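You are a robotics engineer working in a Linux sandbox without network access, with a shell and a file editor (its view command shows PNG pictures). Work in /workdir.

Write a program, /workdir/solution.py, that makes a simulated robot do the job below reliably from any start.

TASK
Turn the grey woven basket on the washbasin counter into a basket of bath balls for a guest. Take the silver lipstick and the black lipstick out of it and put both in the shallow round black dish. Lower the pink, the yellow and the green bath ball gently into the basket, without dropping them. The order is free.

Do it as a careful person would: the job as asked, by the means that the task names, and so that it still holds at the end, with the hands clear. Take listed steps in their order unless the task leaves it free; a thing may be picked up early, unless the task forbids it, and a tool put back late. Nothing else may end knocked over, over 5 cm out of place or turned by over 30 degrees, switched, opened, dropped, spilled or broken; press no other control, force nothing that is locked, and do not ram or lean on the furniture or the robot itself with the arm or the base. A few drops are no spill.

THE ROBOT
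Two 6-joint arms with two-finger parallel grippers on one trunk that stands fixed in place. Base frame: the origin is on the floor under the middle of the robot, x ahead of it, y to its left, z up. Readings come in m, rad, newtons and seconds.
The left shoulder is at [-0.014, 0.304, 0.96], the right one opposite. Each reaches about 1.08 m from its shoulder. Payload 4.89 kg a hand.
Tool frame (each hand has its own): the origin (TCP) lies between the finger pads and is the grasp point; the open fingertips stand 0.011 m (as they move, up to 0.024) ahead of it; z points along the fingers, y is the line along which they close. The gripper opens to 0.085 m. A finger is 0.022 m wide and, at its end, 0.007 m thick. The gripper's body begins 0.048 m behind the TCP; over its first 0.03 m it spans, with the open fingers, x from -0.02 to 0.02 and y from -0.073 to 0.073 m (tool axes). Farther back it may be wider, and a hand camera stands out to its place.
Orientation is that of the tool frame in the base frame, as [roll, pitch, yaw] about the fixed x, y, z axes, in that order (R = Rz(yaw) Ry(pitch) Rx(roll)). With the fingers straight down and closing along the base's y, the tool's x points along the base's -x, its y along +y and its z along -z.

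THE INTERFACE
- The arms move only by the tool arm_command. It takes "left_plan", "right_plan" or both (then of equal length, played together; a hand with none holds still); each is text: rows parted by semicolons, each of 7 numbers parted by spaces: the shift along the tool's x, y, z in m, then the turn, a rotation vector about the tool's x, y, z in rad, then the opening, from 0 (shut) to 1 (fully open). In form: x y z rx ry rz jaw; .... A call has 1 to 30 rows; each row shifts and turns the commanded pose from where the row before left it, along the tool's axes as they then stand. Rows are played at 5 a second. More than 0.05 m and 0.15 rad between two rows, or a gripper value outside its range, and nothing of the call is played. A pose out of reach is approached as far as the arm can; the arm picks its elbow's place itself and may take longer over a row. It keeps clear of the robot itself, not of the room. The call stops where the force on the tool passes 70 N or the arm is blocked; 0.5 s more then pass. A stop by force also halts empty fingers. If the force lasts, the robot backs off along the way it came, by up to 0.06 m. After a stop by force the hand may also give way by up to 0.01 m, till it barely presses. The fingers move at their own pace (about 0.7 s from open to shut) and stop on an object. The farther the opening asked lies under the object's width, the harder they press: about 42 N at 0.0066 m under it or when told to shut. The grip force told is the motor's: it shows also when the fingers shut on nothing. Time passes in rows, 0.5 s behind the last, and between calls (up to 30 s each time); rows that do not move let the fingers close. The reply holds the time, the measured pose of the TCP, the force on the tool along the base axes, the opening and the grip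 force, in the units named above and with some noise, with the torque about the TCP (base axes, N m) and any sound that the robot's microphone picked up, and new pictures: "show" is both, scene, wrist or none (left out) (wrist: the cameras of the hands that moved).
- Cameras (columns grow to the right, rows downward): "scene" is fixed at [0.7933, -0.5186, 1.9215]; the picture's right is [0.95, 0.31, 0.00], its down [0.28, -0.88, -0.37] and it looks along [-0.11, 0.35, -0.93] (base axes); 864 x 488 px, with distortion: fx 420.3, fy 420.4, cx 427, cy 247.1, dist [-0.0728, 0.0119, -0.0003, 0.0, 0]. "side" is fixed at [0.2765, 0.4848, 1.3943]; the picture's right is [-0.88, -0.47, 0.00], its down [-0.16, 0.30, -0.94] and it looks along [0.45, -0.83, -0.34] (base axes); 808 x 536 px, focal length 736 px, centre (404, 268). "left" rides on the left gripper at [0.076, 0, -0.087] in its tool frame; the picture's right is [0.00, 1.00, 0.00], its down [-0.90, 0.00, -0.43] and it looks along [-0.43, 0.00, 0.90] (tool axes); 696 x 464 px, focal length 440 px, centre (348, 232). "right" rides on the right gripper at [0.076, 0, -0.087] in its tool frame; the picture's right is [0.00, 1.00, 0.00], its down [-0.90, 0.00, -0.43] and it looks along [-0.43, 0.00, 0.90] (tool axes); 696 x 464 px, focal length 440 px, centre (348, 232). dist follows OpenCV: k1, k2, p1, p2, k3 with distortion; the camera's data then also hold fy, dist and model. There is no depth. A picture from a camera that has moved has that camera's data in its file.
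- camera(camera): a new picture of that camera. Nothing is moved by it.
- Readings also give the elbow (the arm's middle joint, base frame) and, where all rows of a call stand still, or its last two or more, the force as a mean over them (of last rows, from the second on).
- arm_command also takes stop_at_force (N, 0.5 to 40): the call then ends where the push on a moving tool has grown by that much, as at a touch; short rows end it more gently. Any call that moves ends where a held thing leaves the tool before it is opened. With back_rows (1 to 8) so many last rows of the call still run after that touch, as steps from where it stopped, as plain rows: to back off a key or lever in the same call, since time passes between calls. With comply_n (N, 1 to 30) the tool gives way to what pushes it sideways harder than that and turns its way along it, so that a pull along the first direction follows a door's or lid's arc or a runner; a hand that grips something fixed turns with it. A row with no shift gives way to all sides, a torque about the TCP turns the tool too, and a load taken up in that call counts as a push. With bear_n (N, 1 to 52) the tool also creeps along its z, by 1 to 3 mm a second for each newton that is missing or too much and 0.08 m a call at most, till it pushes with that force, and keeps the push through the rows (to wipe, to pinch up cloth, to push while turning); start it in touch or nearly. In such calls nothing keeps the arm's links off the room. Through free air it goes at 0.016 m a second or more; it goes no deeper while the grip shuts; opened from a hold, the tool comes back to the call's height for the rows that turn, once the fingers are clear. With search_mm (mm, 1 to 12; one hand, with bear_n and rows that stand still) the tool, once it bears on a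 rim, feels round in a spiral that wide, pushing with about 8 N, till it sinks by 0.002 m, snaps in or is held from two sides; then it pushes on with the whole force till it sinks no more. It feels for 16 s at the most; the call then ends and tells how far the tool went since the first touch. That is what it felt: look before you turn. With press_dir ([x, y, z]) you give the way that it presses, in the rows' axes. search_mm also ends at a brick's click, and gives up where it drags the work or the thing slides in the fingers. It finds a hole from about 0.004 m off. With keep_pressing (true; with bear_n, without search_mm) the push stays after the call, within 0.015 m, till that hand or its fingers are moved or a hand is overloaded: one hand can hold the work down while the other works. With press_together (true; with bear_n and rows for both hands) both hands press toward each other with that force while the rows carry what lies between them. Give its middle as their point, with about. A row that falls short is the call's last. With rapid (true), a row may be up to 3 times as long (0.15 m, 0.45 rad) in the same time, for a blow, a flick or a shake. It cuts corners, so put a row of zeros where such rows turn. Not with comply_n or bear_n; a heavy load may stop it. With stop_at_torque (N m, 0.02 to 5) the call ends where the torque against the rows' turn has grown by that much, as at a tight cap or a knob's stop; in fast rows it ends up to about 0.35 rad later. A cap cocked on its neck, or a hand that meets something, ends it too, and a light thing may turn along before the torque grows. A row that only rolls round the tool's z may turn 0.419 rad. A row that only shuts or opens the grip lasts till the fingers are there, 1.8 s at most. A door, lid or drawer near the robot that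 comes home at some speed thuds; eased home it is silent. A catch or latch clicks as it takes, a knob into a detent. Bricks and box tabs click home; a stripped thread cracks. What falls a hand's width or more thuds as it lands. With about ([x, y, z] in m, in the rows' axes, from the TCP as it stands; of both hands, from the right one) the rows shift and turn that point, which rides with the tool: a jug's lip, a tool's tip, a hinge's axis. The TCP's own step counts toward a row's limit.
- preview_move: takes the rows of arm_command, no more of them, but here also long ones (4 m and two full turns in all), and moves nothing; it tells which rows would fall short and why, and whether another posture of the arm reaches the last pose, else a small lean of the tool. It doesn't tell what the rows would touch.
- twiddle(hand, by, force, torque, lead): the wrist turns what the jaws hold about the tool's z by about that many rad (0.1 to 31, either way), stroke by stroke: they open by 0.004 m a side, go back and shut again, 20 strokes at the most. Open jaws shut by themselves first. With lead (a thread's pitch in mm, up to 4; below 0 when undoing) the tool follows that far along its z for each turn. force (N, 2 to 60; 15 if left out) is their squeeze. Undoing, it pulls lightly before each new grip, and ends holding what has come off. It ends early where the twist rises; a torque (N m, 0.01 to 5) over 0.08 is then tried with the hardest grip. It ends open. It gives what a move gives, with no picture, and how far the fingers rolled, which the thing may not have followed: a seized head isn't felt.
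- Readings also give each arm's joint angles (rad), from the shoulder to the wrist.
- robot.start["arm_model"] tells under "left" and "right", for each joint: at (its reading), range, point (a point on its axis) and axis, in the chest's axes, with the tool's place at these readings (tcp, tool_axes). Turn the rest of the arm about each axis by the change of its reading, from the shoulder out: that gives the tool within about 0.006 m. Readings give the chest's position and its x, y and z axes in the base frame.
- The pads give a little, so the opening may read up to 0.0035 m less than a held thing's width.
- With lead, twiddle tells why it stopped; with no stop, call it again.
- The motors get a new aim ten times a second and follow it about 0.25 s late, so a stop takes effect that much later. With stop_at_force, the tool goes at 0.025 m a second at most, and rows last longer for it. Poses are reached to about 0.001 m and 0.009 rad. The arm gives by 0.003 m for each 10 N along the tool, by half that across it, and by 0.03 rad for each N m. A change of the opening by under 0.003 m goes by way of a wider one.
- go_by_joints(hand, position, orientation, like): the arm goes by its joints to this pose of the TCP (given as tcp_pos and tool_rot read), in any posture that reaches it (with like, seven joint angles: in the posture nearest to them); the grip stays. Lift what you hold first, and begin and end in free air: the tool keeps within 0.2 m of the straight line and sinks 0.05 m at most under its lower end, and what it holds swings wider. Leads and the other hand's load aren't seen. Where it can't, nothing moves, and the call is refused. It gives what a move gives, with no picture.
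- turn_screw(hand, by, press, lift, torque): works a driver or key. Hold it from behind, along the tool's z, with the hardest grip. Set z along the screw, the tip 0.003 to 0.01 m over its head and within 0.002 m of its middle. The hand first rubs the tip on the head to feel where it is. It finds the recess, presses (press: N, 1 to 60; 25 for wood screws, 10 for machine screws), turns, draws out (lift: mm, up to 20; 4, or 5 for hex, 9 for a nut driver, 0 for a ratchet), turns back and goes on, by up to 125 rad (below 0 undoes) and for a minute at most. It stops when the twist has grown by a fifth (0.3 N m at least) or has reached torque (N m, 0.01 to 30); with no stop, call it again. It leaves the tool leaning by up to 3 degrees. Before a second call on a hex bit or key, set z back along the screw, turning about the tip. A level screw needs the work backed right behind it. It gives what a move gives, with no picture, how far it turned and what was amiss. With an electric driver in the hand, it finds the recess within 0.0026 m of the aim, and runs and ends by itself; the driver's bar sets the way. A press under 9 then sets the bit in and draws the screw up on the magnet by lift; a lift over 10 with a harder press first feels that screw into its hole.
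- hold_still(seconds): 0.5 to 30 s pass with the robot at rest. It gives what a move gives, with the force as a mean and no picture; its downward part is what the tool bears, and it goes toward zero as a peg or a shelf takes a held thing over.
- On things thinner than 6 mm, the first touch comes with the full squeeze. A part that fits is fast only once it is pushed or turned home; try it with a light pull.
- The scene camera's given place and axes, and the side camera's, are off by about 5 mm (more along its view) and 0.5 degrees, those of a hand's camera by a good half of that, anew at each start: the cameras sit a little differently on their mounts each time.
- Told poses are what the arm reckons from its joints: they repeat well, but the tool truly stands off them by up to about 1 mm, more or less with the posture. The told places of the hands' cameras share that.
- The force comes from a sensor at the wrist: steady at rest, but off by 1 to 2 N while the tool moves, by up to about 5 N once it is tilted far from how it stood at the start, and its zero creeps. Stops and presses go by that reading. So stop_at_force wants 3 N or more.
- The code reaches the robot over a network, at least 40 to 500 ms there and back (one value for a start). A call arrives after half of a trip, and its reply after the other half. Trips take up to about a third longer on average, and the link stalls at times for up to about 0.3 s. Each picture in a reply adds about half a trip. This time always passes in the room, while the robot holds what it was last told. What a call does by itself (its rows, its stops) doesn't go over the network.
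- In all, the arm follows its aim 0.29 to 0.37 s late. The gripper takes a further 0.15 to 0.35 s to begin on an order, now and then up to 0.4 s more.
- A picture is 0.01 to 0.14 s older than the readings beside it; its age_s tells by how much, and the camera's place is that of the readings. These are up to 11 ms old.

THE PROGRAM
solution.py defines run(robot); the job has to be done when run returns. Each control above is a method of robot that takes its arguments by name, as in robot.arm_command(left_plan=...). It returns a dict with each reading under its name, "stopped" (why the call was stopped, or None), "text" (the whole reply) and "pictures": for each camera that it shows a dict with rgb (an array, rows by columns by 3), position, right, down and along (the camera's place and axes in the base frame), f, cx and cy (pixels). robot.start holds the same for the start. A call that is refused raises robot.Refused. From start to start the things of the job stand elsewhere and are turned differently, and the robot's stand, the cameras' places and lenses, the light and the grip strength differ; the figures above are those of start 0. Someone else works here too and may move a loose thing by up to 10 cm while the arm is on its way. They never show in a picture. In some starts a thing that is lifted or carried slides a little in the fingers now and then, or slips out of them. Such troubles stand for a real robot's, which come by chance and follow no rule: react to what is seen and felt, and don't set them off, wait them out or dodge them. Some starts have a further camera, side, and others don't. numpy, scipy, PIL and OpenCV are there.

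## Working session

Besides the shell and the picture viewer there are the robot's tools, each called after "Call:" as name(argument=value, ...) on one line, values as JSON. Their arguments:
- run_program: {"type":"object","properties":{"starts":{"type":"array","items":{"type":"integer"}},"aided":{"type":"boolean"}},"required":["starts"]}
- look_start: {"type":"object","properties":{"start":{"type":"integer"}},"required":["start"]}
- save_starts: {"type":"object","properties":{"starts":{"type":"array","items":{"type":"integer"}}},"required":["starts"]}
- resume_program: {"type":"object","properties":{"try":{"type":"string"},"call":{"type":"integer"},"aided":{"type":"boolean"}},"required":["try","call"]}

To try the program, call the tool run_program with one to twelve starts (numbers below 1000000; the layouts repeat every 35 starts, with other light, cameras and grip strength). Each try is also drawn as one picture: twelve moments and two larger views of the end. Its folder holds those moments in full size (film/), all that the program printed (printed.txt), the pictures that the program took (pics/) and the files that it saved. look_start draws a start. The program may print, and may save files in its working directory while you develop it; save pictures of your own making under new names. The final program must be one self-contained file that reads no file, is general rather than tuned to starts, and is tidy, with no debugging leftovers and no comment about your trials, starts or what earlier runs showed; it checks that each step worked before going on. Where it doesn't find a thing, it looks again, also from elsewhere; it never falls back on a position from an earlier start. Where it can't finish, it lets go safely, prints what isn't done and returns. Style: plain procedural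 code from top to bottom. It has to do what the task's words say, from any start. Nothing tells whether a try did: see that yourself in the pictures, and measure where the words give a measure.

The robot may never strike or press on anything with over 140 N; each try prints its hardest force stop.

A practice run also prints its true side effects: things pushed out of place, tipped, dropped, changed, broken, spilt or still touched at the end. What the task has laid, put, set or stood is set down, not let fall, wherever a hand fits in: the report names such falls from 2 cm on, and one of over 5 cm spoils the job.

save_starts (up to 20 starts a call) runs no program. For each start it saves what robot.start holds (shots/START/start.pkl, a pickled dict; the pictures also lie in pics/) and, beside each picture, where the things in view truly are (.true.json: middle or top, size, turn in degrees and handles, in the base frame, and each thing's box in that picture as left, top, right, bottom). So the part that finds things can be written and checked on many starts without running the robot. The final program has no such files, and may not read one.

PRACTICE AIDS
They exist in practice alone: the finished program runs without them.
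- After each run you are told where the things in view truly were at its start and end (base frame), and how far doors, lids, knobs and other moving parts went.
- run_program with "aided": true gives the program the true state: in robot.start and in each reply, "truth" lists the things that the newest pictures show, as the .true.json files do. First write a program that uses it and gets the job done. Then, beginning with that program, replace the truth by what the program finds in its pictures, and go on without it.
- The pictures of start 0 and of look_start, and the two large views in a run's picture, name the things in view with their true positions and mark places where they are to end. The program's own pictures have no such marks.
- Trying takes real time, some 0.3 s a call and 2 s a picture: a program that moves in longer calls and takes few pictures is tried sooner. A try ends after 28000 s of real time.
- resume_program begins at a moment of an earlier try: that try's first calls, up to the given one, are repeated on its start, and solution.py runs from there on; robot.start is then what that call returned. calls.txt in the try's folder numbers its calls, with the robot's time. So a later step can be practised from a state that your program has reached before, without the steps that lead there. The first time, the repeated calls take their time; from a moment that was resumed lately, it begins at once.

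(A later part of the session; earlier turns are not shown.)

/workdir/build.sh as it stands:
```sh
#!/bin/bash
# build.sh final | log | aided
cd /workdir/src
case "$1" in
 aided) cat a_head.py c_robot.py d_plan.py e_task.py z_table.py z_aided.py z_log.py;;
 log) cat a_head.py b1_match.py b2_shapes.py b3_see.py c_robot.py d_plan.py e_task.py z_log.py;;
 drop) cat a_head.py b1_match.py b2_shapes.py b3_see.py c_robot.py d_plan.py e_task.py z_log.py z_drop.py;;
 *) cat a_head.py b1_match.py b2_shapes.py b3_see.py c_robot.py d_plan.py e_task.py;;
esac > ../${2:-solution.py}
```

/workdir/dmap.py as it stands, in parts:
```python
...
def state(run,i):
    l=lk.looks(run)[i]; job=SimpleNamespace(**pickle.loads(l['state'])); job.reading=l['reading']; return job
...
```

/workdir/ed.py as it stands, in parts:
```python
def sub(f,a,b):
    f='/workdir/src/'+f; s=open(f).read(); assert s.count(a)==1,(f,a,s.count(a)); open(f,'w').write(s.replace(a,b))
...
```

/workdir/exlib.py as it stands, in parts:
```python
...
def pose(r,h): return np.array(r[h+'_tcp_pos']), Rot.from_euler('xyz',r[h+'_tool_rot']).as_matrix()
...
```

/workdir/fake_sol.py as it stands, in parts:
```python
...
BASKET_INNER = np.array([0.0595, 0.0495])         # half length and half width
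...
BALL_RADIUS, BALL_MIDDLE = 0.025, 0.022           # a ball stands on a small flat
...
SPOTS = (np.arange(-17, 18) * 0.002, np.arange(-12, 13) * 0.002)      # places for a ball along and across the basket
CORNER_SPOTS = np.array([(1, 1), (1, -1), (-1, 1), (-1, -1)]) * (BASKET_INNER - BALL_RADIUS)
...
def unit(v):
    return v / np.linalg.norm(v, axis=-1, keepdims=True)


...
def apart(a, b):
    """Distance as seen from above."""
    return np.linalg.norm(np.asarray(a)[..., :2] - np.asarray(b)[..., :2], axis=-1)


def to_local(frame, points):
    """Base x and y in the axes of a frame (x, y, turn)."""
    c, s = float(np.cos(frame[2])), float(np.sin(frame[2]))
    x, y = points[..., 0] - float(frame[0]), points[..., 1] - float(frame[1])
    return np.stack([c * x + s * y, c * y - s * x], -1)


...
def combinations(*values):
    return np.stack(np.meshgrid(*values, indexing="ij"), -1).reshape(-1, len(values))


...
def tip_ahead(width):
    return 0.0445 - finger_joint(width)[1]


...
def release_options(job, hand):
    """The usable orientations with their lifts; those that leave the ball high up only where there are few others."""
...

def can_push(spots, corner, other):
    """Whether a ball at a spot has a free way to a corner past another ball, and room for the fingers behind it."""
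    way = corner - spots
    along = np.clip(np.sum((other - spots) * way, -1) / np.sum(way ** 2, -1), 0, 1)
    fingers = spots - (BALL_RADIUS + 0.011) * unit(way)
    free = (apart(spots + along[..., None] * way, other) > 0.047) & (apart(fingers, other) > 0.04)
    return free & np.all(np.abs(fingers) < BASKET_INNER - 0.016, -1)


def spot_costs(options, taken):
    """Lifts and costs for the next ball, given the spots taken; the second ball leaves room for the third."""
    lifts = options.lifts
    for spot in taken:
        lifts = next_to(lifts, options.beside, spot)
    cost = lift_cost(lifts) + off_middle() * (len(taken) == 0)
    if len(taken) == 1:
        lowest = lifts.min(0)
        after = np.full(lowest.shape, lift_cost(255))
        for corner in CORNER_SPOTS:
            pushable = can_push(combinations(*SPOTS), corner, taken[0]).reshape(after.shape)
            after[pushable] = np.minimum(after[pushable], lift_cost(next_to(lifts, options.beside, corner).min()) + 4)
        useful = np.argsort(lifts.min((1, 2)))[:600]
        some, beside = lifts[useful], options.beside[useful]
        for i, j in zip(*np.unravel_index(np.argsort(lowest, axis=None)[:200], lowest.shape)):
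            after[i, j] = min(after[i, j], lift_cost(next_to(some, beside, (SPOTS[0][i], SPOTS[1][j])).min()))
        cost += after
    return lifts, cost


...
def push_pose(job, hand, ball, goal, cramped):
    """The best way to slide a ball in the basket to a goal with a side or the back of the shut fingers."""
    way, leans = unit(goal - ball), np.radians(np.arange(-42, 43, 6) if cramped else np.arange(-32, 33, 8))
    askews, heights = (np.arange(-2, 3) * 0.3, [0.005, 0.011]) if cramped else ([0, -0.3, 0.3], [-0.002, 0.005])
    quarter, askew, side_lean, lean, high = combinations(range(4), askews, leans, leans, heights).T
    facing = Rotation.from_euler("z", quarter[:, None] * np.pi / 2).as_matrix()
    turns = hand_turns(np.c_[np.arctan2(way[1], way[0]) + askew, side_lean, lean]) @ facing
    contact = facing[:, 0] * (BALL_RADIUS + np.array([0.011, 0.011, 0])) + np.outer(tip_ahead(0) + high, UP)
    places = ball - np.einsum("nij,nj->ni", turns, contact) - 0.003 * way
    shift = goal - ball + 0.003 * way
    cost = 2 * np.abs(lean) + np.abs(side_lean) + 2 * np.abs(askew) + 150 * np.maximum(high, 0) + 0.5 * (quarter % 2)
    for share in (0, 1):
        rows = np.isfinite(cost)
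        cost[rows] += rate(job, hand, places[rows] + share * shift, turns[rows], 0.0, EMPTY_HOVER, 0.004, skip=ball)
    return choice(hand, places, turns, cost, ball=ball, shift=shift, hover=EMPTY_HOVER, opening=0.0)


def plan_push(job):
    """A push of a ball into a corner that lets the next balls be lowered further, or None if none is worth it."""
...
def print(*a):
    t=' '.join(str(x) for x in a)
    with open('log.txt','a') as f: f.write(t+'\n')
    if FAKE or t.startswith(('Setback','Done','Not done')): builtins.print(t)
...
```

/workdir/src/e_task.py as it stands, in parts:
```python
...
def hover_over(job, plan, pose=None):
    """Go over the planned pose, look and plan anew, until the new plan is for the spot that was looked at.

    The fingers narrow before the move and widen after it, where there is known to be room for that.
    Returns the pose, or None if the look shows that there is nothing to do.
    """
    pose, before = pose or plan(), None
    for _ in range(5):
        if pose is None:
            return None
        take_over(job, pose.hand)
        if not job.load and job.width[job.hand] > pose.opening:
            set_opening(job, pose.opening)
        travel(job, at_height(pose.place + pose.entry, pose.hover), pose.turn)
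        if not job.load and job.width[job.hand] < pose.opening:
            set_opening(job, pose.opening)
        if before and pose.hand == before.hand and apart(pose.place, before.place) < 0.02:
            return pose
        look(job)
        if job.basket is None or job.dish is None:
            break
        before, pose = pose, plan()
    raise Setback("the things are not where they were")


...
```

```bash
cd /workdir; grep -n -B28 -A6 'Setback' runs/036_start64/log.txt | cut -c1-190; echo; grep -n -B14 -A8 'Setback' runs/036_start3598/log.txt | cut -c1-190
```

```text
120-    saw[17] s 1 di 2 s 1 b 0 bk 3 b 3 b 3 s 1 s 1 posts 2   0.4s
121-    freedom 450  0s
122-    plan_push right [ 0.7858 -0.3443  0.8982] lean 0 cost 10.07   1.0s
123-== make_room 
124-#80 t162.5 cpu26 arm r [0.7853, -0.3445, 0.9832] [-180.0, -0.0, 102.0] F [-0.3, 0.2, 0.8] w 0.0 
125-#81 camera right
126-    saw[18] s 1 di 2 s 1 b 0 bk 2 b 2 b 3 s 1 s 1 posts 2   0.5s
127-    plan_push right [ 0.7861 -0.3443  0.8982] lean 0 cost 9.26   1.2s
128-#82 t165.3 cpu28 arm r [0.7865, -0.3445, 0.9834] [-180.0, -0.0, 102.0] F [0.0, 0.2, 0.9] w 0.0 
129-#83 t169.4 cpu28 arm r [0.7867, -0.3447, 0.9017] [180.0, -0.0, 102.0] F [0.1, 0.6, 1.0] w 0.0 
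130-#84 t170.6 cpu28 arm r [0.7857, -0.3445, 0.8973] [180.0, -0.0, 102.0] F [0.2, 0.4, 0.6] w 0.0 
131-#85 t172.2 cpu28 arm r [0.7774, -0.3455, 0.8983] [180.0, -0.0, 102.0] F [0.7, 0.5, 1.6] w 0.0 
132-#86 t173.1 cpu28 arm r [0.7794, -0.3461, 0.8984] [180.0, -0.0, 102.0] F [0.1, 0.3, 0.5] w 0.0 
133-#87 t174.7 cpu28 arm r [0.7792, -0.346, 0.9281] [180.0, -0.0, 102.0] F [0.2, 0.7, 0.4] w 0.0 
134-#88 t176.1 cpu28 arm r [0.7793, -0.3453, 0.9826] [180.0, -0.0, 102.0] F [0.2, 0.5, 0.2] w 0.0 
135-#89 t178.2 cpu28 arm r [0.7776, -0.4086, 1.0192] [163.0, -29.0, 113.0] F [-0.6, 1.0, -0.4] w 0.0 
136-#90 camera right
137-    saw[19] s 1 di 2 b 0 bk 2 b 1 b 2 s 1 s 1 posts 2   0.5s
138-    freedom 450  0s
139-    plan_push right [ 0.727  -0.384   0.9086] lean 18 cost 14.40   1.1s
140-== make_room 
141-#91 t184.6 cpu30 arm r [0.7276, -0.3835, 0.9827] [164.0, -8.0, -131.0] F [0.3, -0.1, 0.5] w 0.0 
142-#92 camera right
143-    saw[20] s 1 di 2 b 0 bk 2 b 1 b 2 s 1 s 1 posts 2   0.5s
144-    plan_push right [ 0.727  -0.384   0.9086] lean 18 cost 13.31   1.1s
145-#93 t187.2 cpu31 arm r [0.7264, -0.3835, 0.983] [164.0, -8.0, -131.0] F [0.4, 0.0, 0.4] w 0.0 
146-#94 t189.2 cpu31 arm r [0.7266, -0.3835, 0.9631] [164.0, -8.0, -131.0] F [0.4, 0.0, 1.6] w 0.0 ['stopped in row 7 (right hand): the force on the tool changed by as much as was asked; the
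147-== recover 
148:Setback: the fingers met something in the basket
149-#95 t190.8 cpu31 hold r [0.7265, -0.3835, 0.9631] [164.0, -8.0, -131.0] F [0.6, 0.0, 0.9] w 0.0 
150-#96 t191.7 cpu31 arm r [0.7264, -0.3835, 0.9832] [164.0, -8.0, -131.0] F [0.2, 0.1, 0.2] w 0.0 
151-== survey
152-#97 t194.1 cpu31 arm r [0.7764, -0.3332, 1.1844] [180.0, -15.0, -90.0] F [0.5, 0.6, 0.7] w 0.0 
153-#98 camera right
154-    saw[21] s 2 di 1 s 2 b 0 bk 2 b 3 b 1 s 2 s 2 posts 2   0.4s

175-    saw[22] s 1 di 5 s 0 b 3 bk 0 b 1 b 1 s 0 s 1 posts 2   0.5s
176-    freedom 42  1s
177-== pick_up plan_ball
178-    basket_place right [0.7592 0.2294 0.9177] lean 36 cost 41.51 lift 30.2  0.1s
179-    plan_ball right [0.6613 0.2746 0.8835] lean 36 cost 3.39   0.3s
180-#121 t249.6 cpu42 arm r [0.6619, 0.2751, 0.983] [-180.0, 36.0, -150.0] F [-2.2, -3.0, 2.1] w 0.0 
181-#122 t251.7 cpu42 arm r [0.6619, 0.275, 0.9833] [180.0, 36.0, -150.0] F [-2.3, -2.8, 2.4] w 0.0699 
182-#123 camera right
183-    saw[23] s 1 di 5 s 0 b 1 bk 0 b 1 b 1 s 1 s 0 posts 2   0.5s
184-    basket_place right [0.7592 0.23   0.9177] lean 36 cost 41.49 lift 30.2  0.1s
185-    plan_ball right [0.6615 0.2762 0.8835] lean 36 cost 1.85   0.3s
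186-#124 t253.8 cpu43 arm r [0.661, 0.2762, 0.9831] [180.0, 36.0, -150.0] F [-1.6, -2.3, 1.2] w 0.0699 
187-#125 t258.6 cpu43 arm r [0.6617, 0.2767, 0.8952] [-180.0, 36.0, -150.0] F [-2.6, -2.4, 2.2] w 0.0705 ['stopped in row 20 (right hand): the force on the tool changed by as much as was ask
188-== recover 
189:Setback: the fingers met something on the way down
190-#126 t260.3 cpu43 hold r [0.6617, 0.2767, 0.8956] [180.0, 36.0, -150.0] F [-2.1, -2.6, 2.7] w 0.0705 
191-#127 t261.9 cpu43 arm r [0.6617, 0.2767, 0.926] [180.0, 36.0, -150.0] F [-2.4, -2.2, 1.8] w 0.0705 
192-#128 t263.4 cpu43 arm r [0.6619, 0.2768, 0.9834] [-180.0, 36.0, -150.0] F [-2.3, -2.8, 2.2] w 0.0705 
193-== survey
194-#129 t268.9 cpu43 arm r [0.7492, 0.1607, 1.1688] [-180.0, -30.0, 60.0] F [-1.5, -0.5, 1.1] w 0.0699 
195-#130 camera right
196-    saw[24] s 1 di 4 s 1 b 1 bk 1 b 1 b 1 s 1 s 1 posts 2   0.4s
197-    freedom 42  1s
```

```bash
cd /workdir; grep -n -B40 -A14 'Setback' runs/036_start3503/log.txt | cut -c1-170 | head -130;  grep -n -B12 -A8 'Setback' runs/036_start89/log.txt | cut -c1-170
```

```text
178-    freedom 435  0s
179-== pick_up plan_ball
180-    basket_place right [0.7871 0.0373 0.9016] lean 17 cost 11.70 lift 12.0  0.2s
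181-    plan_ball right [ 0.6366 -0.0077  0.8857] lean 14 cost 1.61   0.6s
182-#120 t230.2 cpu34 arm r [0.6365, -0.0078, 0.9828] [-171.0, 12.0, 122.0] F [0.2, 0.2, 0.2] w 0.0 
183-#121 t232.1 cpu34 arm r [0.6368, -0.008, 0.9827] [-171.0, 12.0, 122.0] F [0.1, 0.6, -0.1] w 0.0709 
184-#122 camera right
185-    saw[24] s 2 di 2 b 1 bk 2 b 2 b 1 s 2 s 2 posts 1   0.5s
186-    basket_place right [0.7871 0.0373 0.9016] lean 17 cost 11.63 lift 12.0  0.2s
187-    plan_ball right [ 0.6378 -0.0087  0.8857] lean 14 cost 0.14   0.5s
188-#123 t234.3 cpu35 arm r [0.6379, -0.0089, 0.9828] [-172.0, 12.0, 122.0] F [0.3, 0.5, 0.4] w 0.0709 
189-#124 t238.9 cpu35 arm r [0.6382, -0.0086, 0.8895] [-172.0, 12.0, 122.0] F [0.0, 0.1, 0.6] w 0.0709 
190-#125 t240.0 cpu35 arm r [0.6384, -0.0088, 0.885] [-172.0, 12.0, 122.0] F [0.0, 0.7, 0.4] w 0.0709 
191-#126 t242.3 cpu35 arm r [0.6383, -0.0089, 0.8853] [-172.0, 12.0, 122.0] F [-0.2, 0.3, 0.2] w 0.0503 
192-#127 t243.7 cpu35 arm r [0.638, -0.0088, 0.895] [-172.0, 12.0, 122.0] F [-0.1, 0.4, -0.7] w 0.0503 
193-#128 t245.2 cpu35 arm r [0.638, -0.0089, 0.9258] [-172.0, 12.0, 122.0] F [0.1, 0.4, -0.9] w 0.0503 
194-#129 t246.7 cpu35 arm r [0.6379, -0.0098, 1.0027] [-172.0, 12.0, 122.0] F [0.2, 0.5, -0.8] w 0.0503 
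195-== put_ball
196-    basket_place right [0.7871 0.0373 0.9016] lean 17 cost 11.18 lift 12.0  0.2s
197-#130 t250.4 cpu36 arm r [0.7847, 0.0363, 1.0036] [-168.0, 12.0, -147.0] F [-0.6, -0.4, -0.5] w 0.0503 
198-#131 camera right
199-    saw[25] s 2 di 2 b 1 bk 1 b 1 s 2 s 2 posts 1   0.4s
200-    basket_place right [0.7598 0.0564 0.899 ] lean 18 cost 13.19 lift 9.5  0.2s
201-#132 t257.4 cpu36 arm r [0.7602, 0.0557, 1.0033] [-162.0, -0.0, 36.0] F [-0.4, 0.8, -0.4] w 0.0503 
202-#133 camera right
203-    saw[26] s 2 di 2 b 1 bk 1 b 3 s 2 s 2 posts 1   0.4s
204-    basket_place right [0.78   0.048  0.8909] lean 12 cost 7.46 lift 1.0  0.2s
205-#134 t264.4 cpu37 arm r [0.7801, 0.0482, 1.0038] [180.0, 12.0, -144.0] F [-0.4, -0.3, -1.0] w 0.0503 
206-#135 camera right
207-    saw[27] s 2 di 2 b 1 bk 1 b 2 s 2 s 2 posts 1   0.5s
208-    basket_place right [0.7599 0.0558 0.899 ] lean 18 cost 12.20 lift 9.5  0.2s
209-#136 t271.4 cpu37 arm r [0.7602, 0.0559, 1.0032] [-162.0, 0.0, 36.0] F [-0.8, -0.2, -0.4] w 0.0503 
210-#137 camera right
211-    saw[28] s 2 di 2 b 1 bk 1 b 2 s 2 s 2 posts 1   0.5s
212-    basket_place right [0.7801 0.0476 0.8909] lean 12 cost 7.46 lift 1.0  0.2s
213-#138 t278.4 cpu38 arm r [0.7802, 0.0476, 1.0019] [180.0, 12.0, -144.0] F [-0.1, -0.2, -0.9] w 0.0503 
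214-#139 camera right
215-    saw[29] s 2 di 2 b 1 bk 1 b 2 s 2 s 2 posts 1   0.5s
216-    basket_place right [0.76   0.0557 0.899 ] lean 18 cost 12.20 lift 9.5  0.2s
217-== recover 
218:Setback: the things are not where they were
219-#140 t280.9 cpu39 hold r [0.7802, 0.0475, 1.0028] [180.0, 12.0, -144.0] F [-0.5, -0.5, -0.6] w 0.0503 
220-== survey
221-#141 t286.1 cpu39 arm r [0.7716, -0.0484, 1.169] [180.0, -30.0, 75.0] F [-1.1, -0.2, -0.7] w 0.0503 
222-#142 camera right
223-    saw[30] s 2 di 4 s 3 b 3 bk 2 b 2 s 2 s 3 posts 1   0.4s
224-== put_ball
225-    basket_place right [0.7591 0.0581 0.9002] lean 18 cost 13.21 lift 10.8  0.2s
226-#143 t289.2 cpu39 arm r [0.759, 0.0582, 1.0037] [-162.0, -0.0, 36.0] F [-1.1, 0.6, -0.2] w 0.0503 
227-#144 camera right
228-    saw[31] s 2 di 4 b 3 bk 1 b 1 s 2 s 3 posts 1   0.4s
229-    basket_place right [0.7868 0.0365 0.9016] lean 17 cost 11.29 lift 12.0  0.2s
230-#145 t296.3 cpu40 arm r [0.7843, 0.0359, 1.0028] [-168.0, 12.0, -148.0] F [-0.1, -0.1, -0.9] w 0.0503 
231-#146 camera right
232-    saw[32] s 2 di 4 b 3 bk 1 b 1 s 2 s 3 posts 1   0.5s
233-    basket_place right [0.7595 0.0559 0.899 ] lean 18 cost 12.19 lift 9.5  0.2s
234-#147 t303.3 cpu41 arm r [0.7598, 0.0557, 1.0034] [-162.0, 0.0, 36.0] F [-0.8, 0.3, -0.9] w 0.0503 
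235-#148 camera right
236-    saw[33] s 2 di 4 b 3 bk 1 b 2 s 2 s 3 posts 1   0.4s
237-    basket_place right [0.7869 0.0363 0.9016] lean 17 cost 11.29 lift 12.0  0.1s
238-#149 t310.2 cpu41 arm r [0.7847, 0.0358, 1.0028] [-168.0, 12.0, -148.0] F [-0.1, -0.4, -0.4] w 0.0503 
239-#150 camera right
240-    saw[34] s 2 di 4 b 3 bk 1 b 1 s 2 s 3 posts 1   0.4s
241-    basket_place right [0.7597 0.0559 0.899 ] lean 18 cost 13.19 lift 9.5  0.2s
242-#151 t317.2 cpu42 arm r [0.759, 0.0561, 1.0033] [-162.0, 0.0, 36.0] F [-0.8, -0.3, -0.7] w 0.0503 
243-#152 camera right
244-    saw[35] s 2 di 4 b 3 bk 1 b 2 s 2 s 3 posts 1   0.4s
245-    basket_place right [0.7869 0.0363 0.9016] lean 17 cost 11.29 lift 12.0  0.2s
246-== recover 
247:Setback: the things are not where they were
248-#153 t319.6 cpu43 hold r [0.759, 0.056, 1.0029] [-162.0, 0.0, 36.0] F [-0.4, 0.5, -0.6] w 0.05 
249-== survey
250-#154 t322.0 cpu43 arm r [0.7098, 0.0578, 1.1733] [165.0, -14.0, 79.0] F [-0.6, -0.4, -1.2] w 0.05 
251-#155 camera right
252-    saw[36] s 3 di 3 s 37 b 3 bk 2 b 2 s 3 s 37 posts 1 MISSING ['lipstick']  0.5s
253-#156 t324.7 cpu43 arm r [0.7541, -0.0193, 1.0413] [-180.0, -30.0, 75.0] F [-1.7, -0.1, -0.8] w 0.05 
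254-#157 camera right
255-    saw[37] s 2 di 3 s 36 b 2 bk 2 b 2 s 2 s 36 posts 1 MISSING ['lipstick']  0.9s
256-#158 t327.6 cpu44 arm r [0.8987, 0.0152, 1.0353] [180.0, -30.0, 60.0] F [-1.5, -0.5, -0.7] w 0.05 
257-#159 camera right
258-    saw[38] s 2 di 3 s 2 b 2 bk 2 b 2 s 2 s 2 posts 1   0.7s
259-== put_ball
260-    basket_place right [0.7861 0.0367 0.9016] lean 17 cost 11.25 lift 12.0  0.1s
261-#160 t334.2 cpu45 arm r [0.7842, 0.0367, 1.0025] [-168.0, 12.0, -147.0] F [-0.4, -0.6, -0.5] w 0.05 
181-#116 t235.1 cpu35 arm r [0.7318, -0.1081, 0.9826] [171.0, 24.0, -153.0] F [-0.3, 0.8, -1.3] w 0.0536 
182-#117 t236.7 cpu35 arm r [0.7319, -0.1087, 0.9826] [171.0, 24.0, -154.0] F [0.2, 0.7, -1.1] w 0.0709 
183-#118 camera right
184-    saw[25] s 1 di 5 s 1 b 2 bk 2 b 1 b 3 s 1 posts 1   0.5s
185-    basket_place right [ 0.7983 -0.3302  0.9054] lean 12 cost 7.60 lift 15.5  0.2s
186-    plan_ball right [ 0.7317 -0.1075  0.8844] lean 29 cost 1.62   0.3s
187-#119 t239.5 cpu35 arm r [0.7328, -0.1084, 0.983] [-162.0, 23.0, -128.0] F [0.1, 0.0, -2.1] w 0.0709 
188-#120 t244.1 cpu35 arm r [0.7321, -0.1074, 0.8882] [-162.0, 23.0, -128.0] F [1.5, 1.0, -1.7] w 0.0709 
189-#121 t245.2 cpu35 arm r [0.7322, -0.1072, 0.8843] [-162.0, 23.0, -128.0] F [0.1, 0.9, -2.0] w 0.0709 
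190-#122 t247.2 cpu35 arm r [0.7322, -0.1073, 0.8843] [-162.0, 23.0, -128.0] F [0.3, 0.4, -2.0] w 0.0 
191-#123 t249.2 cpu35 arm r [0.7322, -0.1072, 0.8843] [-162.0, 23.0, -128.0] F [0.9, 0.6, -1.7] w 0.0706 
192-== recover 
193:Setback: the grip missed
194-#124 t250.9 cpu35 hold r [0.7322, -0.1073, 0.8843] [-162.0, 23.0, -128.0] F [0.6, 0.6, -1.5] w 0.0706 
195-#125 t252.4 cpu35 arm r [0.7324, -0.1073, 0.9138] [-162.0, 23.0, -128.0] F [0.5, 0.5, -3.2] w 0.0706 
196-#126 t254.0 cpu35 arm r [0.732, -0.1074, 0.9828] [-163.0, 23.0, -128.0] F [0.5, 0.5, -2.2] w 0.0706 
197-== survey
198-#127 t257.4 cpu35 arm r [0.804, -0.3056, 1.1847] [-180.0, -15.0, -60.0] F [0.6, 0.4, -1.5] w 0.0706 
199-#128 camera right
200-    saw[26] s 4 di 5 s 1 b 3 bk 3 b 4 b 4 s 4 s 1 posts 1   0.4s
201-    freedom 450  0s
```

```bash
cd /workdir; cat > lifts.py <<'E'
import sys,glob,re
for pat in sys.argv[1:]:
  for f in sorted(glob.glob('runs/%s*/log.txt'%pat)):
    out=[]; mode=None; last=None; zmin=None; touch=False
    def flush():
        if mode=='put_ball' and last and zmin<.97: out.append('B%.0f%s'%(last[1]+(zmin-last[0])*1e3,'t' if touch else ''))
    for l in open(f):
        if l.startswith('== '):
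            flush(); mode=l.split()[1]; last=None; zmin=9; touch=False
            if mode in('make_room','shift_basket'): out.append(mode[0])
            if mode=='recover': out.append('!')
        elif 'basket_place' in l:
            m=re.search(r'\[(.*)\].*lift ([\d.]+)',l); last=(float(m[1].split()[2]),float(m[2]))
        elif (m:=re.search(r'^#\d+ t.*arm \w \[(.*?)\]',l)):
            zmin=min(zmin or 9,float(m[1].split(',')[2])); touch|='stopped' in l
    flush(); print(f[5:-8],' '.join(out))
E
python3 lifts.py 014 021 031 032 036; sed -n 95,124p runs/036_start64/log.txt | grep -v '^#' | cut -c1-150; sed -n 154,215p runs/036_start64/log.txt | grep -v '^#' | cut -c1-150; cat bl.py
```

```text
014_start40 B0t m m B7 B11
014_start41 ! B0t m m B8 B13
014_start42 B1t m m ! B6 B14
014_start43 B0t m m B7 B14
014_start44 B0t m m B7 B14
014_start45 B-1t m m B6 B13
014_start46 B1t m m B7 B15t
014_start47 B-0t m m B5 B19t
014_start48 B1t m m B7 B12
014_start49 ! B-0t m m B7t m ! m B9t
021_start60 ! B0t m m B7 B13
021_start66 B0t m m B8 B16
021_start85 B1t m m B5 B16t
021_start86 B1t m m B5 B14
021_start88 B-0t m m B7 B24t ! B14t
021_start89 B-0t m m B5 m B15
021_start90 B0t m m B5 B13
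021_start91 B0t m m B8t B18t
021_start92 ! ! B1t m m ! B8 B14
021_start93 B1t m m B5 B14
021_start94 B-0t m m B5 B16t
031_start1008 s s ! s ! B20 s m m B26 B36t
031_start2128 s s B17 s m B30 s m B22t s
031_start3503 s B-0t m m B7 B14
031_start3510 B-1t m m B5 B14t
031_start3528 s B18 s m m m ! m m B11 s s B20
031_start3531 B1t m m B7 B16t
031_start3533 s B0t m m B10 m m B9t s
031_start3563 s ! s B17 s m m m m B19 s ! m B15 s
031_start3598 s s s B11 s m m B16 B36 s
031_start3633 s ! s B17 s m m m m B31 s m B14 s
031_start3668 s ! s B18 s m m ! m ! m ! m m m m B10 s B23t ! B17 s
031_start3703 s B17 s m m s B26 s m ! B14 s
032_start1008 s B17 s m m B26 s B24 s
032_start3528 s s s B18 s m m m m m m B25 s s B29 s
032_start3533 s B0t m m B10 m B7 s
032_start3598 s s B17 s m B27 s B34 s
032_start3668 s B17 s m m m m B19 s s B14 s
032_start60 B1t m m B7 B14
036_start3503 s B1t m m ! ! B10 B16
036_start3510 B1t m m B8 B14
036_start3533 s B1t m m B10 m B9t s
036_start3563 s B20 m m B16 s s m m B14 s
036_start3598 s B20 s m ! B29 s m B22 s
036_start64 B0t m m m ! B10 B32
036_start7011 B-0t m m B10 B14
036_start89 B-0t m m B10 ! B15
    saw[15] s 1 di 2 s 1 b 0 bk 2 b 1 b 2 s 1 s 1 posts 2   0.4s
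    freedom 450  0s
    plan_push right [ 0.8161 -0.3405  0.9099] lean 8 cost 11.96   1.3s
== make_room 
    saw[16] s 1 di 2 b 0 bk 2 b 2 b 2 s 1 s 1 posts 2   0.4s
    plan_push right [ 0.8155 -0.3408  0.9099] lean 8 cost 10.59   1.0s
    saw[17] s 1 di 2 s 1 b 0 bk 3 b 3 b 3 s 1 s 1 posts 2   0.4s
    freedom 450  0s
    plan_push right [ 0.7858 -0.3443  0.8982] lean 0 cost 10.07   1.0s
== make_room 
    saw[21] s 2 di 1 s 2 b 0 bk 2 b 3 b 1 s 2 s 2 posts 2   0.4s
    freedom 450  0s
== pick_up plan_ball
    basket_place right [ 0.7877 -0.3246  0.9002] lean 18 cost 11.04 lift 10.8  0.2s
    plan_ball right [ 0.727  -0.2631  0.8856] lean 16 cost 1.64   0.4s
    saw[22] s 2 di 1 b 1 bk 2 b 3 b 1 s 2 s 2 posts 2   0.5s
    basket_place right [ 0.7877 -0.3246  0.9002] lean 18 cost 10.95 lift 10.8  0.2s
    plan_ball right [ 0.7264 -0.2645  0.8856] lean 16 cost 0.08   0.5s
== put_ball
    basket_place right [ 0.7877 -0.3246  0.9002] lean 18 cost 10.40 lift 10.8  0.2s
    saw[23] s 2 di 1 s 2 b 1 bk 1 b 2 s 2 s 2 posts 2   0.4s
    basket_place right [ 0.7923 -0.3404  0.9003] lean 13 cost 14.26 lift 10.5  0.2s
    saw[24] s 2 di 1 s 2 b 5 bk 2 b 3 b 3 s 2 s 2 posts 2   0.5s
    freedom 450  0s
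== pick_up plan_ball
    basket_place right [ 0.7791 -0.3671  0.923 ] lean 13 cost 31.68 lift 33.2  0.2s
    plan_ball right [ 0.6987 -0.1358  0.8844] lean 29 cost 4.73   0.3s
    saw[25] s 2 di 1 b 1 bk 2 b 3 b 3 s 2 s 2 posts 2   0.5s
    basket_place right [ 0.7791 -0.3671  0.923 ] lean 13 cost 31.66 lift 33.2  0.2s
    plan_ball right [ 0.703  -0.1386  0.8844] lean 29 cost 4.18   0.3s
== put_ball
    basket_place right [ 0.7791 -0.3671  0.923 ] lean 13 cost 31.82 lift 33.2  0.2s
    saw[26] s 2 di 1 s 2 bk 2 b 2 b 2 s 2 s 2 posts 2   0.5s
    basket_place right [ 0.7785 -0.3689  0.923 ] lean 13 cost 31.25 lift 33.2  0.2s
# ball spots in the basket over the looks of a run (truth), with the steps between
import pickle, sys, numpy as np, re
for run in sys.argv[1:]:
    L=pickle.load(open(run+'/looks.pkl','rb')); prev=None; out=[]
    steps={}; cur=''
    for l in open(run+'/log.txt'):
        if l.startswith('=='): cur=l.split()[1]
        m=re.search(r'saw\[(\d+)\]',l)
        if m: steps[int(m[1])]=cur
    for i,l in enumerate(L):
        T=l['truth'] or []; b=[t for t in T if 'woven' in t.get('name','')]
        if not b or i not in steps: continue
        b=b[0]; a=np.radians(b['yaw']); R=np.array([[np.cos(a),np.sin(a)],[-np.sin(a),np.cos(a)]])
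        s=[(*(R@(np.array(t['centre'][:2])-b['centre'][:2])*1e3).round().astype(int).tolist(),round((t['centre'][2]-.878)*1e3)) for t in T if 'fizzer' in t.get('name','') and t['centre'][2]<.93]
        s=sorted(x for x in s if abs(x[0])<50 and abs(x[1])<45)
        if s and (prev is None or len(s)!=len(prev) or np.abs(np.subtract(s,prev)).max()>2): out.append('%s:%s'%(steps[i][:5],str(s).replace(' ',''))); prev=s
    print(run[5:],*out)
```

```bash
cd /workdir; python3 bl.py runs/036_*; sed -n 128,175p runs/036_start64/log.txt | grep -n 'saw\|^==\|place' | cut -c1-120; grep -n -A22 '== put_ball' runs/036_start64/log.txt | sed -n 24,50p | cut -c1-150
```

```text
036_start3503 put_b:[(1,0,0)] make_:[(21,-13,0)] make_:[(34,-25,0)] put_b:[(-25,-20,0),(34,-25,0)] put_b:[(-25,-20,0),(21,23,0),(34,-25,0)]
036_start3510 put_b:[(0,0,0)] make_:[(28,17,0)] make_:[(33,25,0)] put_b:[(-16,20,0),(34,25,0)] put_b:[(-16,20,0),(19,-23,0),(34,25,0)]
036_start3533 put_b:[(0,1,0)] make_:[(-21,-17,0)] make_:[(-32,-25,0)] put_b:[(-33,-25,0),(-11,22,0)] make_:[(-33,-25,0),(-30,25,0)] put_b:[(-35,-26,0),(-34,25,0),(18,24,0)]
036_start3563 put_b:[(-24,-6,0)] make_:[(7,-13,0)] make_:[(32,-21,0)] put_b:[(-24,-6,0),(32,-21,0)] make_:[(-36,-21,0),(32,-21,0)] make_:[(-35,-25,0),(32,-21,0)] put_b:[(-35,-25,0),(-18,25,0),(32,-21,0)]
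036_start3598 put_b:[(-34,-7,0)] make_:[(-35,-21,0)] put_b:[(-35,-21,0),(8,4,0)] make_:[(-35,-21,0),(27,-21,0)] put_b:[(-35,-21,0),(-16,28,9),(27,-20,0)]
036_start64 put_b:[(1,-1,0)] make_:[(28,-21,0)] make_:[(33,-24,0)] put_b:[(-17,10,0),(33,-24,0)] put_b:[(-18,10,0),(28,29,10),(32,-26,0)]
036_start7011 put_b:[(0,-1,0)] make_:[(23,-24,0)] make_:[(30,-25,0)] put_b:[(-22,-15,0),(30,-25,0)] put_b:[(-22,-16,0),(21,25,0),(30,-26,0)]
036_start89 put_b:[(-1,3,0)] make_:[(-25,24,0)] make_:[(-30,25,0)] put_b:[(-30,25,0),(18,13,0)] put_b:[(-31,26,0),(-23,-25,0),(18,14,0)]
10:    saw[19] s 1 di 2 b 0 bk 2 b 1 b 2 s 1 s 1 posts 2   0.5s
13:== make_room 
16:    saw[20] s 1 di 2 b 0 bk 2 b 1 b 2 s 1 s 1 posts 2   0.5s
20:== recover 
24:== survey
27:    saw[21] s 2 di 1 s 2 b 0 bk 2 b 3 b 1 s 2 s 2 posts 2   0.4s
29:== pick_up plan_ball
30:    basket_place right [ 0.7877 -0.3246  0.9002] lean 18 cost 11.04 lift 10.8  0.2s
35:    saw[22] s 2 di 1 b 1 bk 2 b 3 b 1 s 2 s 2 posts 2   0.5s
36:    basket_place right [ 0.7877 -0.3246  0.9002] lean 18 cost 10.95 lift 10.8  0.2s
45:== put_ball
46:    basket_place right [ 0.7877 -0.3246  0.9002] lean 18 cost 10.40 lift 10.8  0.2s
--
172:== put_ball
173-    basket_place right [ 0.7877 -0.3246  0.9002] lean 18 cost 10.40 lift 10.8  0.2s
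174-#109 t219.0 cpu34 arm r [0.7876, -0.324, 1.0038] [162.0, 0.0, 172.0] F [-0.2, 0.8, -0.8] w 0.0507 
175-#110 camera right
176-    saw[23] s 2 di 1 s 2 b 1 bk 1 b 2 s 2 s 2 posts 2   0.4s
177-    basket_place right [ 0.7923 -0.3404  0.9003] lean 13 cost 14.26 lift 10.5  0.2s
178-#111 t221.2 cpu35 arm r [0.7927, -0.3405, 1.0033] [174.0, 12.0, 170.0] F [0.0, 1.2, 0.2] w 0.0507 
179-#112 t225.4 cpu35 arm r [0.7926, -0.3405, 0.9222] [174.0, 12.0, 170.0] F [0.5, 0.6, -0.2] w 0.0507 
180-#113 t228.5 cpu35 arm r [0.7926, -0.3407, 0.9] [174.0, 12.0, 170.0] F [-0.2, 0.6, 0.0] w 0.0507 
181-#114 t230.3 cpu35 arm r [0.7926, -0.3407, 0.9] [174.0, 12.0, 170.0] F [0.0, 0.3, 0.4] w 0.0543 
182-#115 t231.9 cpu35 arm r [0.7915, -0.3407, 0.9295] [174.0, 12.0, 170.0] F [0.4, 0.8, 0.4] w 0.0543 
183-#116 t233.2 cpu35 arm r [0.7919, -0.3405, 0.9835] [174.0, 12.0, 170.0] F [-0.1, 1.2, 0.1] w 0.0543 
184-#117 t239.0 cpu35 arm r [0.7561, -0.3781, 1.0311] [-165.0, -14.0, 11.0] F [-0.1, 1.1, 0.0] w 0.0543 
185-#118 camera right
186-    saw[24] s 2 di 1 s 2 b 5 bk 2 b 3 b 3 s 2 s 2 posts 2   0.5s
187-    freedom 450  0s
188-== pick_up plan_ball
189-    basket_place right [ 0.7791 -0.3671  0.923 ] lean 13 cost 31.68 lift 33.2  0.2s
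190-    plan_ball right [ 0.6987 -0.1358  0.8844] lean 29 cost 4.73   0.3s
191-#119 t247.2 cpu36 arm r [0.7034, -0.158, 0.987] [-173.0, 27.0, -149.0] F [-0.2, 1.2, 0.2] w 0.0543 
192-#120 t248.6 cpu36 arm r [0.6985, -0.1365, 0.9827] [-162.0, 23.0, -128.0] F [-0.2, 1.6, 0.4] w 0.0543 
193-#121 t250.2 cpu36 arm r [0.6985, -0.1365, 0.9827] [-162.0, 23.0, -128.0] F [-0.1, 1.6, 0.5] w 0.0705 
194-#122 camera right
--
205:== put_ball
206-    basket_place right [ 0.7791 -0.3671  0.923 ] lean 13 cost 31.82 lift 33.2  0.2s
```

```bash
cd /workdir; cat > t_mc.py <<'E'
import sys
from dmap import *
import dmap
job=state('036_start64',21); job.failed_poses=[]; job.load=None
opt=release_options(job,'right'); print(len(opt.lifts))
def can(spots, corner, other, m):
    way = corner - spots
    along = np.clip(np.sum((other - spots) * way, -1) / np.sum(way ** 2, -1), 0, 1)
    fingers = spots - (BALL_RADIUS + 0.011) * unit(way)
    free = (apart(spots + along[..., None] * way, other) > 0.047) & (apart(fingers, other) > 0.04+m)
    return free & np.all(np.abs(fingers) < BASKET_INNER - 0.016-m, -1)
lim=BASKET_INNER-BALL_RADIUS
for m in (0,.003,.006,1):
    rng=np.random.default_rng(0); res=[]
    for k in range(40):
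        b1=lim-np.abs(rng.normal(0,[.002,.0007])); e1=np.clip(b1+rng.normal(0,.0013,2),-lim,lim)
        dmap.can_push=lambda s,c,o: can(s,c,o,m)
        lifts,cost=spot_costs(opt,[e1]); r,i,j=np.unravel_index(cost.argmin(),cost.shape); s=np.array([SPOTS[0][i],SPOTS[1][j]])
        b2=np.clip(s+rng.normal(0,.002,2),-lim,lim); e2=np.clip(b2+rng.normal(0,.0013,2),-lim,lim); e1=np.clip(b1+rng.normal(0,.0013,2),-lim,lim)
        l3=spot_costs(opt,[e1,e2])[0].min()
        for c in CORNER_SPOTS:
            if can(e2,c,e1,0): l3=min(l3,spot_costs(opt,[e1,c])[0].min())
        res.append((lifts[r,i,j]/4,l3/4,s[0]*1e3,s[1]*1e3))
    res=np.array(res); print(m,'2nd',np.percentile(res[:,0],[0,50,90,100]),'3rd',np.percentile(res[:,1],[0,25,50,75,90,100]),{tuple(x) for x in res[:,2:].round().astype(int).tolist()})
E
time python3 t_mc.py; grep -n -A32 '^def see_balls' src/b3_see.py
```

```text
682
0 2nd [ 9.5  9.5 10.1 11.2] 3rd [14.2 15.  15.2 17.  18.1 20.5] {(-20, 0), (-18, 14), (-12, -4), (-20, 14)}
0.003 2nd [ 9.5  9.5 10.8 11.8] 3rd [14.2 15.  15.2 17.  18.1 20.5] {(-18, 14), (-20, 2), (-20, 14)}
0.006 2nd [ 9.5  9.5 10.8 14.5] 3rd [14.2 15.  15.4 17.  18.1 20.5] {(-20, 12), (-18, 2), (-18, 14), (-20, 14)}
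1 2nd [ 9.5  9.5 10.8 17. ] 3rd [14.2 15.  15.4 17.  18.1 20.5] {(-20, 12), (-18, 14), (-20, 14)}
190:def see_balls(job, view):
191-    def shape(poses):
192-        return ball_outlines(view, poses)
193-
194-    level = COUNTER_Z + BALL_MIDDLE
195-    spots, size = ground_spots(job, view, level + 0.003, 5), 5 * pixel_size(view, level)
196-    colours = sample(view.colour, pixels(view, spots))
197-    tinted = (tint_misfits(colours - view.white).min(-1) < 1) & (colours[:, 1] > view.white[1] - 0.5)
198-    spots = spots[tinted | (colours.max(-1) > GLARE)]
199-    seeds = np.vstack([spots + height * unit(view.position - spots) for height in (0, 0.012, 0.03)])
200-    found = fit(view, shape, seeds, [size, size, 0.003], 5, keep=10, past=True, least_share=0.4)
201-    found = [best for best in found if best.score > 0.5]
202-    shifts = combinations(np.arange(-4, 5) * 0.002, np.arange(-4, 5) * 0.002, [0, 0.006])
203-    for ball in job.balls.values():
204-        near = fit(view, shape, ball + shifts, [0.002, 0.002, 0.002], 5, past=True, pull=0.001, anchor=ball)
205-        found += [best for best in near if best.score > 0.33]
206-    centres, costs = [], []
207-    for best in sorted(found, key=lambda each: -each.score):
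208-        misfits = ball_misfits(view, best.pose)
209-        alone = all(np.linalg.norm(best.pose - centre) > 0.035 for centre in centres)
210-        if best.share > 0.45 and alone and misfits.min() < 1 and -0.02 < best.pose[2] - level < 0.07:
211-            centres.append(best.pose)
212-            costs.append([misfit - 0.5 * (name in job.balls and apart(best.pose, job.balls[name]) < 0.015)
213-                          + 9 * bool(job.load and job.load.colour == name) for name, misfit in zip(COLOURS, misfits)])
214-    for name, ball in list(job.balls.items()):
215-        in_view = match(view, shape(ball[None]), 1, past=True)[1][0] > 0.75
216-        if in_view and can_miss(job, view, ball) and ball_misfits(view, ball).min() > 1.3:
217-            del job.balls[name]
218-    for row, column in zip(*linear_sum_assignment(np.minimum(np.reshape(costs, (-1, len(COLOURS))), 2))):
219-        if costs[row][column] < 1.2:
220-            centre = centres[row]
221-            rest = FLOOR_Z + BALL_MIDDLE if in_basket(job, centre) else level
222-            if centre[2] < rest + 0.008 or not in_basket(job, centre):
real	0m9.797s
user	0m9.054s
sys	0m0.805s
```

```bash
cd /workdir; cat > e1.py <<'E'
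from ed import *
sub('d_plan.py','def can_push(spots, corner, other):','def can_push(spots, corner, other, margin=0.0):')
sub('d_plan.py','''(apart(fingers, other) > 0.04)
    return free & np.all(np.abs(fingers) < BASKET_INNER - 0.016, -1)''','''(apart(fingers, other) > 0.04 + margin)
    return free & np.all(np.abs(fingers) < BASKET_INNER - 0.016 - margin, -1)''')
sub('d_plan.py','can_push(combinations(*SPOTS), corner, taken[0])','can_push(combinations(*SPOTS), corner, taken[0], margin=0.004)')
sub('d_plan.py','''    for share in (0, 1):
        rows = np.isfinite(cost)
''','''    tips = to_local(job.basket, places + tip_ahead(0) * turns[:, :, 2])
    cost[np.any(np.abs(tips) > BASKET_INNER - 0.007, -1)] = np.inf
    for share in (0, 1):
        rows = np.isfinite(cost)
''')
sub('e_task.py','''    """Go over the planned pose, look and plan anew, until the new plan is for the spot that was looked at.
''','''    """Go over the planned pose, look and plan anew, until the new plan is near the spot that was looked at.
''')
sub('e_task.py','''    for _ in range(5):
        if pose is None:''','''    for looks in range(5):
        if pose is None:''')
sub('e_task.py','apart(pose.place, before.place) < 0.02:','apart(pose.place, before.place) < 0.02 * looks:')
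E
python3 e1.py; ./build.sh aided fake_sol.py; (python3 fake.py 0 4 28 10 26 > /tmp/fa.txt &  python3 fake.py 3 33 31 13 23 27 > /tmp/fb.txt; wait); cat /tmp/fa.txt /tmp/fb.txt | sort -n | cut -c1-170; python3 - <<'E'
from dmap import *
job=state('036_start64',20); job.failed_poses=[]
p=plan_push(job); print(p and (to_local(job.basket,p.place)*1e3,p.cost))
E
```

```text
0 cpu 17 sim 171 {'right'} falls [0, 0, 0, 8, 14] [] Done: the lipsticks are in the dish, the balls in the basket.
3 cpu 21 sim 224 {'right'} falls [0, 0, 0, 0, 11, 9] [] Done: the lipsticks are in the dish, the balls in the basket.
4 cpu 23 sim 179 {'right'} falls [0, 0, 0, 9, 14] [] Done: the lipsticks are in the dish, the balls in the basket.
10 cpu 15 sim 193 {'right'} falls [0, 0, 0, 0, 9, 14] [] Done: the lipsticks are in the dish, the balls in the basket.
13 cpu 15 sim 166 {'right'} falls [0, 0, 0, 8, 14] [] Done: the lipsticks are in the dish, the balls in the basket.
23 cpu 15 sim 161 {'right'} falls [0, 0, 0, 8, 14] [] Done: the lipsticks are in the dish, the balls in the basket.
26 cpu 17 sim 173 {'right'} falls [0, 0, 0, 6, 8] [] Done: the lipsticks are in the dish, the balls in the basket.
27 cpu 15 sim 162 {'right'} falls [0, 0, 0, 9, 14] [] Done: the lipsticks are in the dish, the balls in the basket.
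28 cpu 42 sim 267 {'left', 'right'} falls [0, 0, 0, 20, 23, 14] [] Done: the lipsticks are in the dish, the balls in the basket.
31 cpu 15 sim 197 {'right'} falls [0, 0, 0, 0, 8, 14] [] Done: the lipsticks are in the dish, the balls in the basket.
33 cpu 29 sim 249 {'right'} falls [0, 0, 0, 0, 11, 8] [] Done: the lipsticks are in the dish, the balls in the basket.
None
```

```bash
cd /workdir; ./build.sh final; cp solution.py final_v4.py; md5sum solution.py; python3 -m py_compile solution.py && awk 'length>120{print FILENAME": "FNR}' solution.py; grep -n -i 'debug\|todo\|truth\|pickle\|open(\|start [0-9]\|layout\|trial' solution.py; python3 - <<'E'
import ast,re
s=open('/workdir/solution.py').read(); t=ast.parse(s)
names=[n.name for n in t.body if isinstance(n,(ast.FunctionDef,ast.ClassDef))]+[x.id for n in t.body if isinstance(n,ast.Assign) for tt in n.targets for x in ast.walk(tt) if isinstance(x,ast.Name)]
print('unused',[n for n in names if len(re.findall(r'\b%s\b'%n,s))<2],'dups',{n for n in names if names.count(n)>1}, len(s.split('\n')))
E
```

```text
44a93eb5e2d879d25fc05923b2db2e19  solution.py
unused ['run'] dups set() 1728
```

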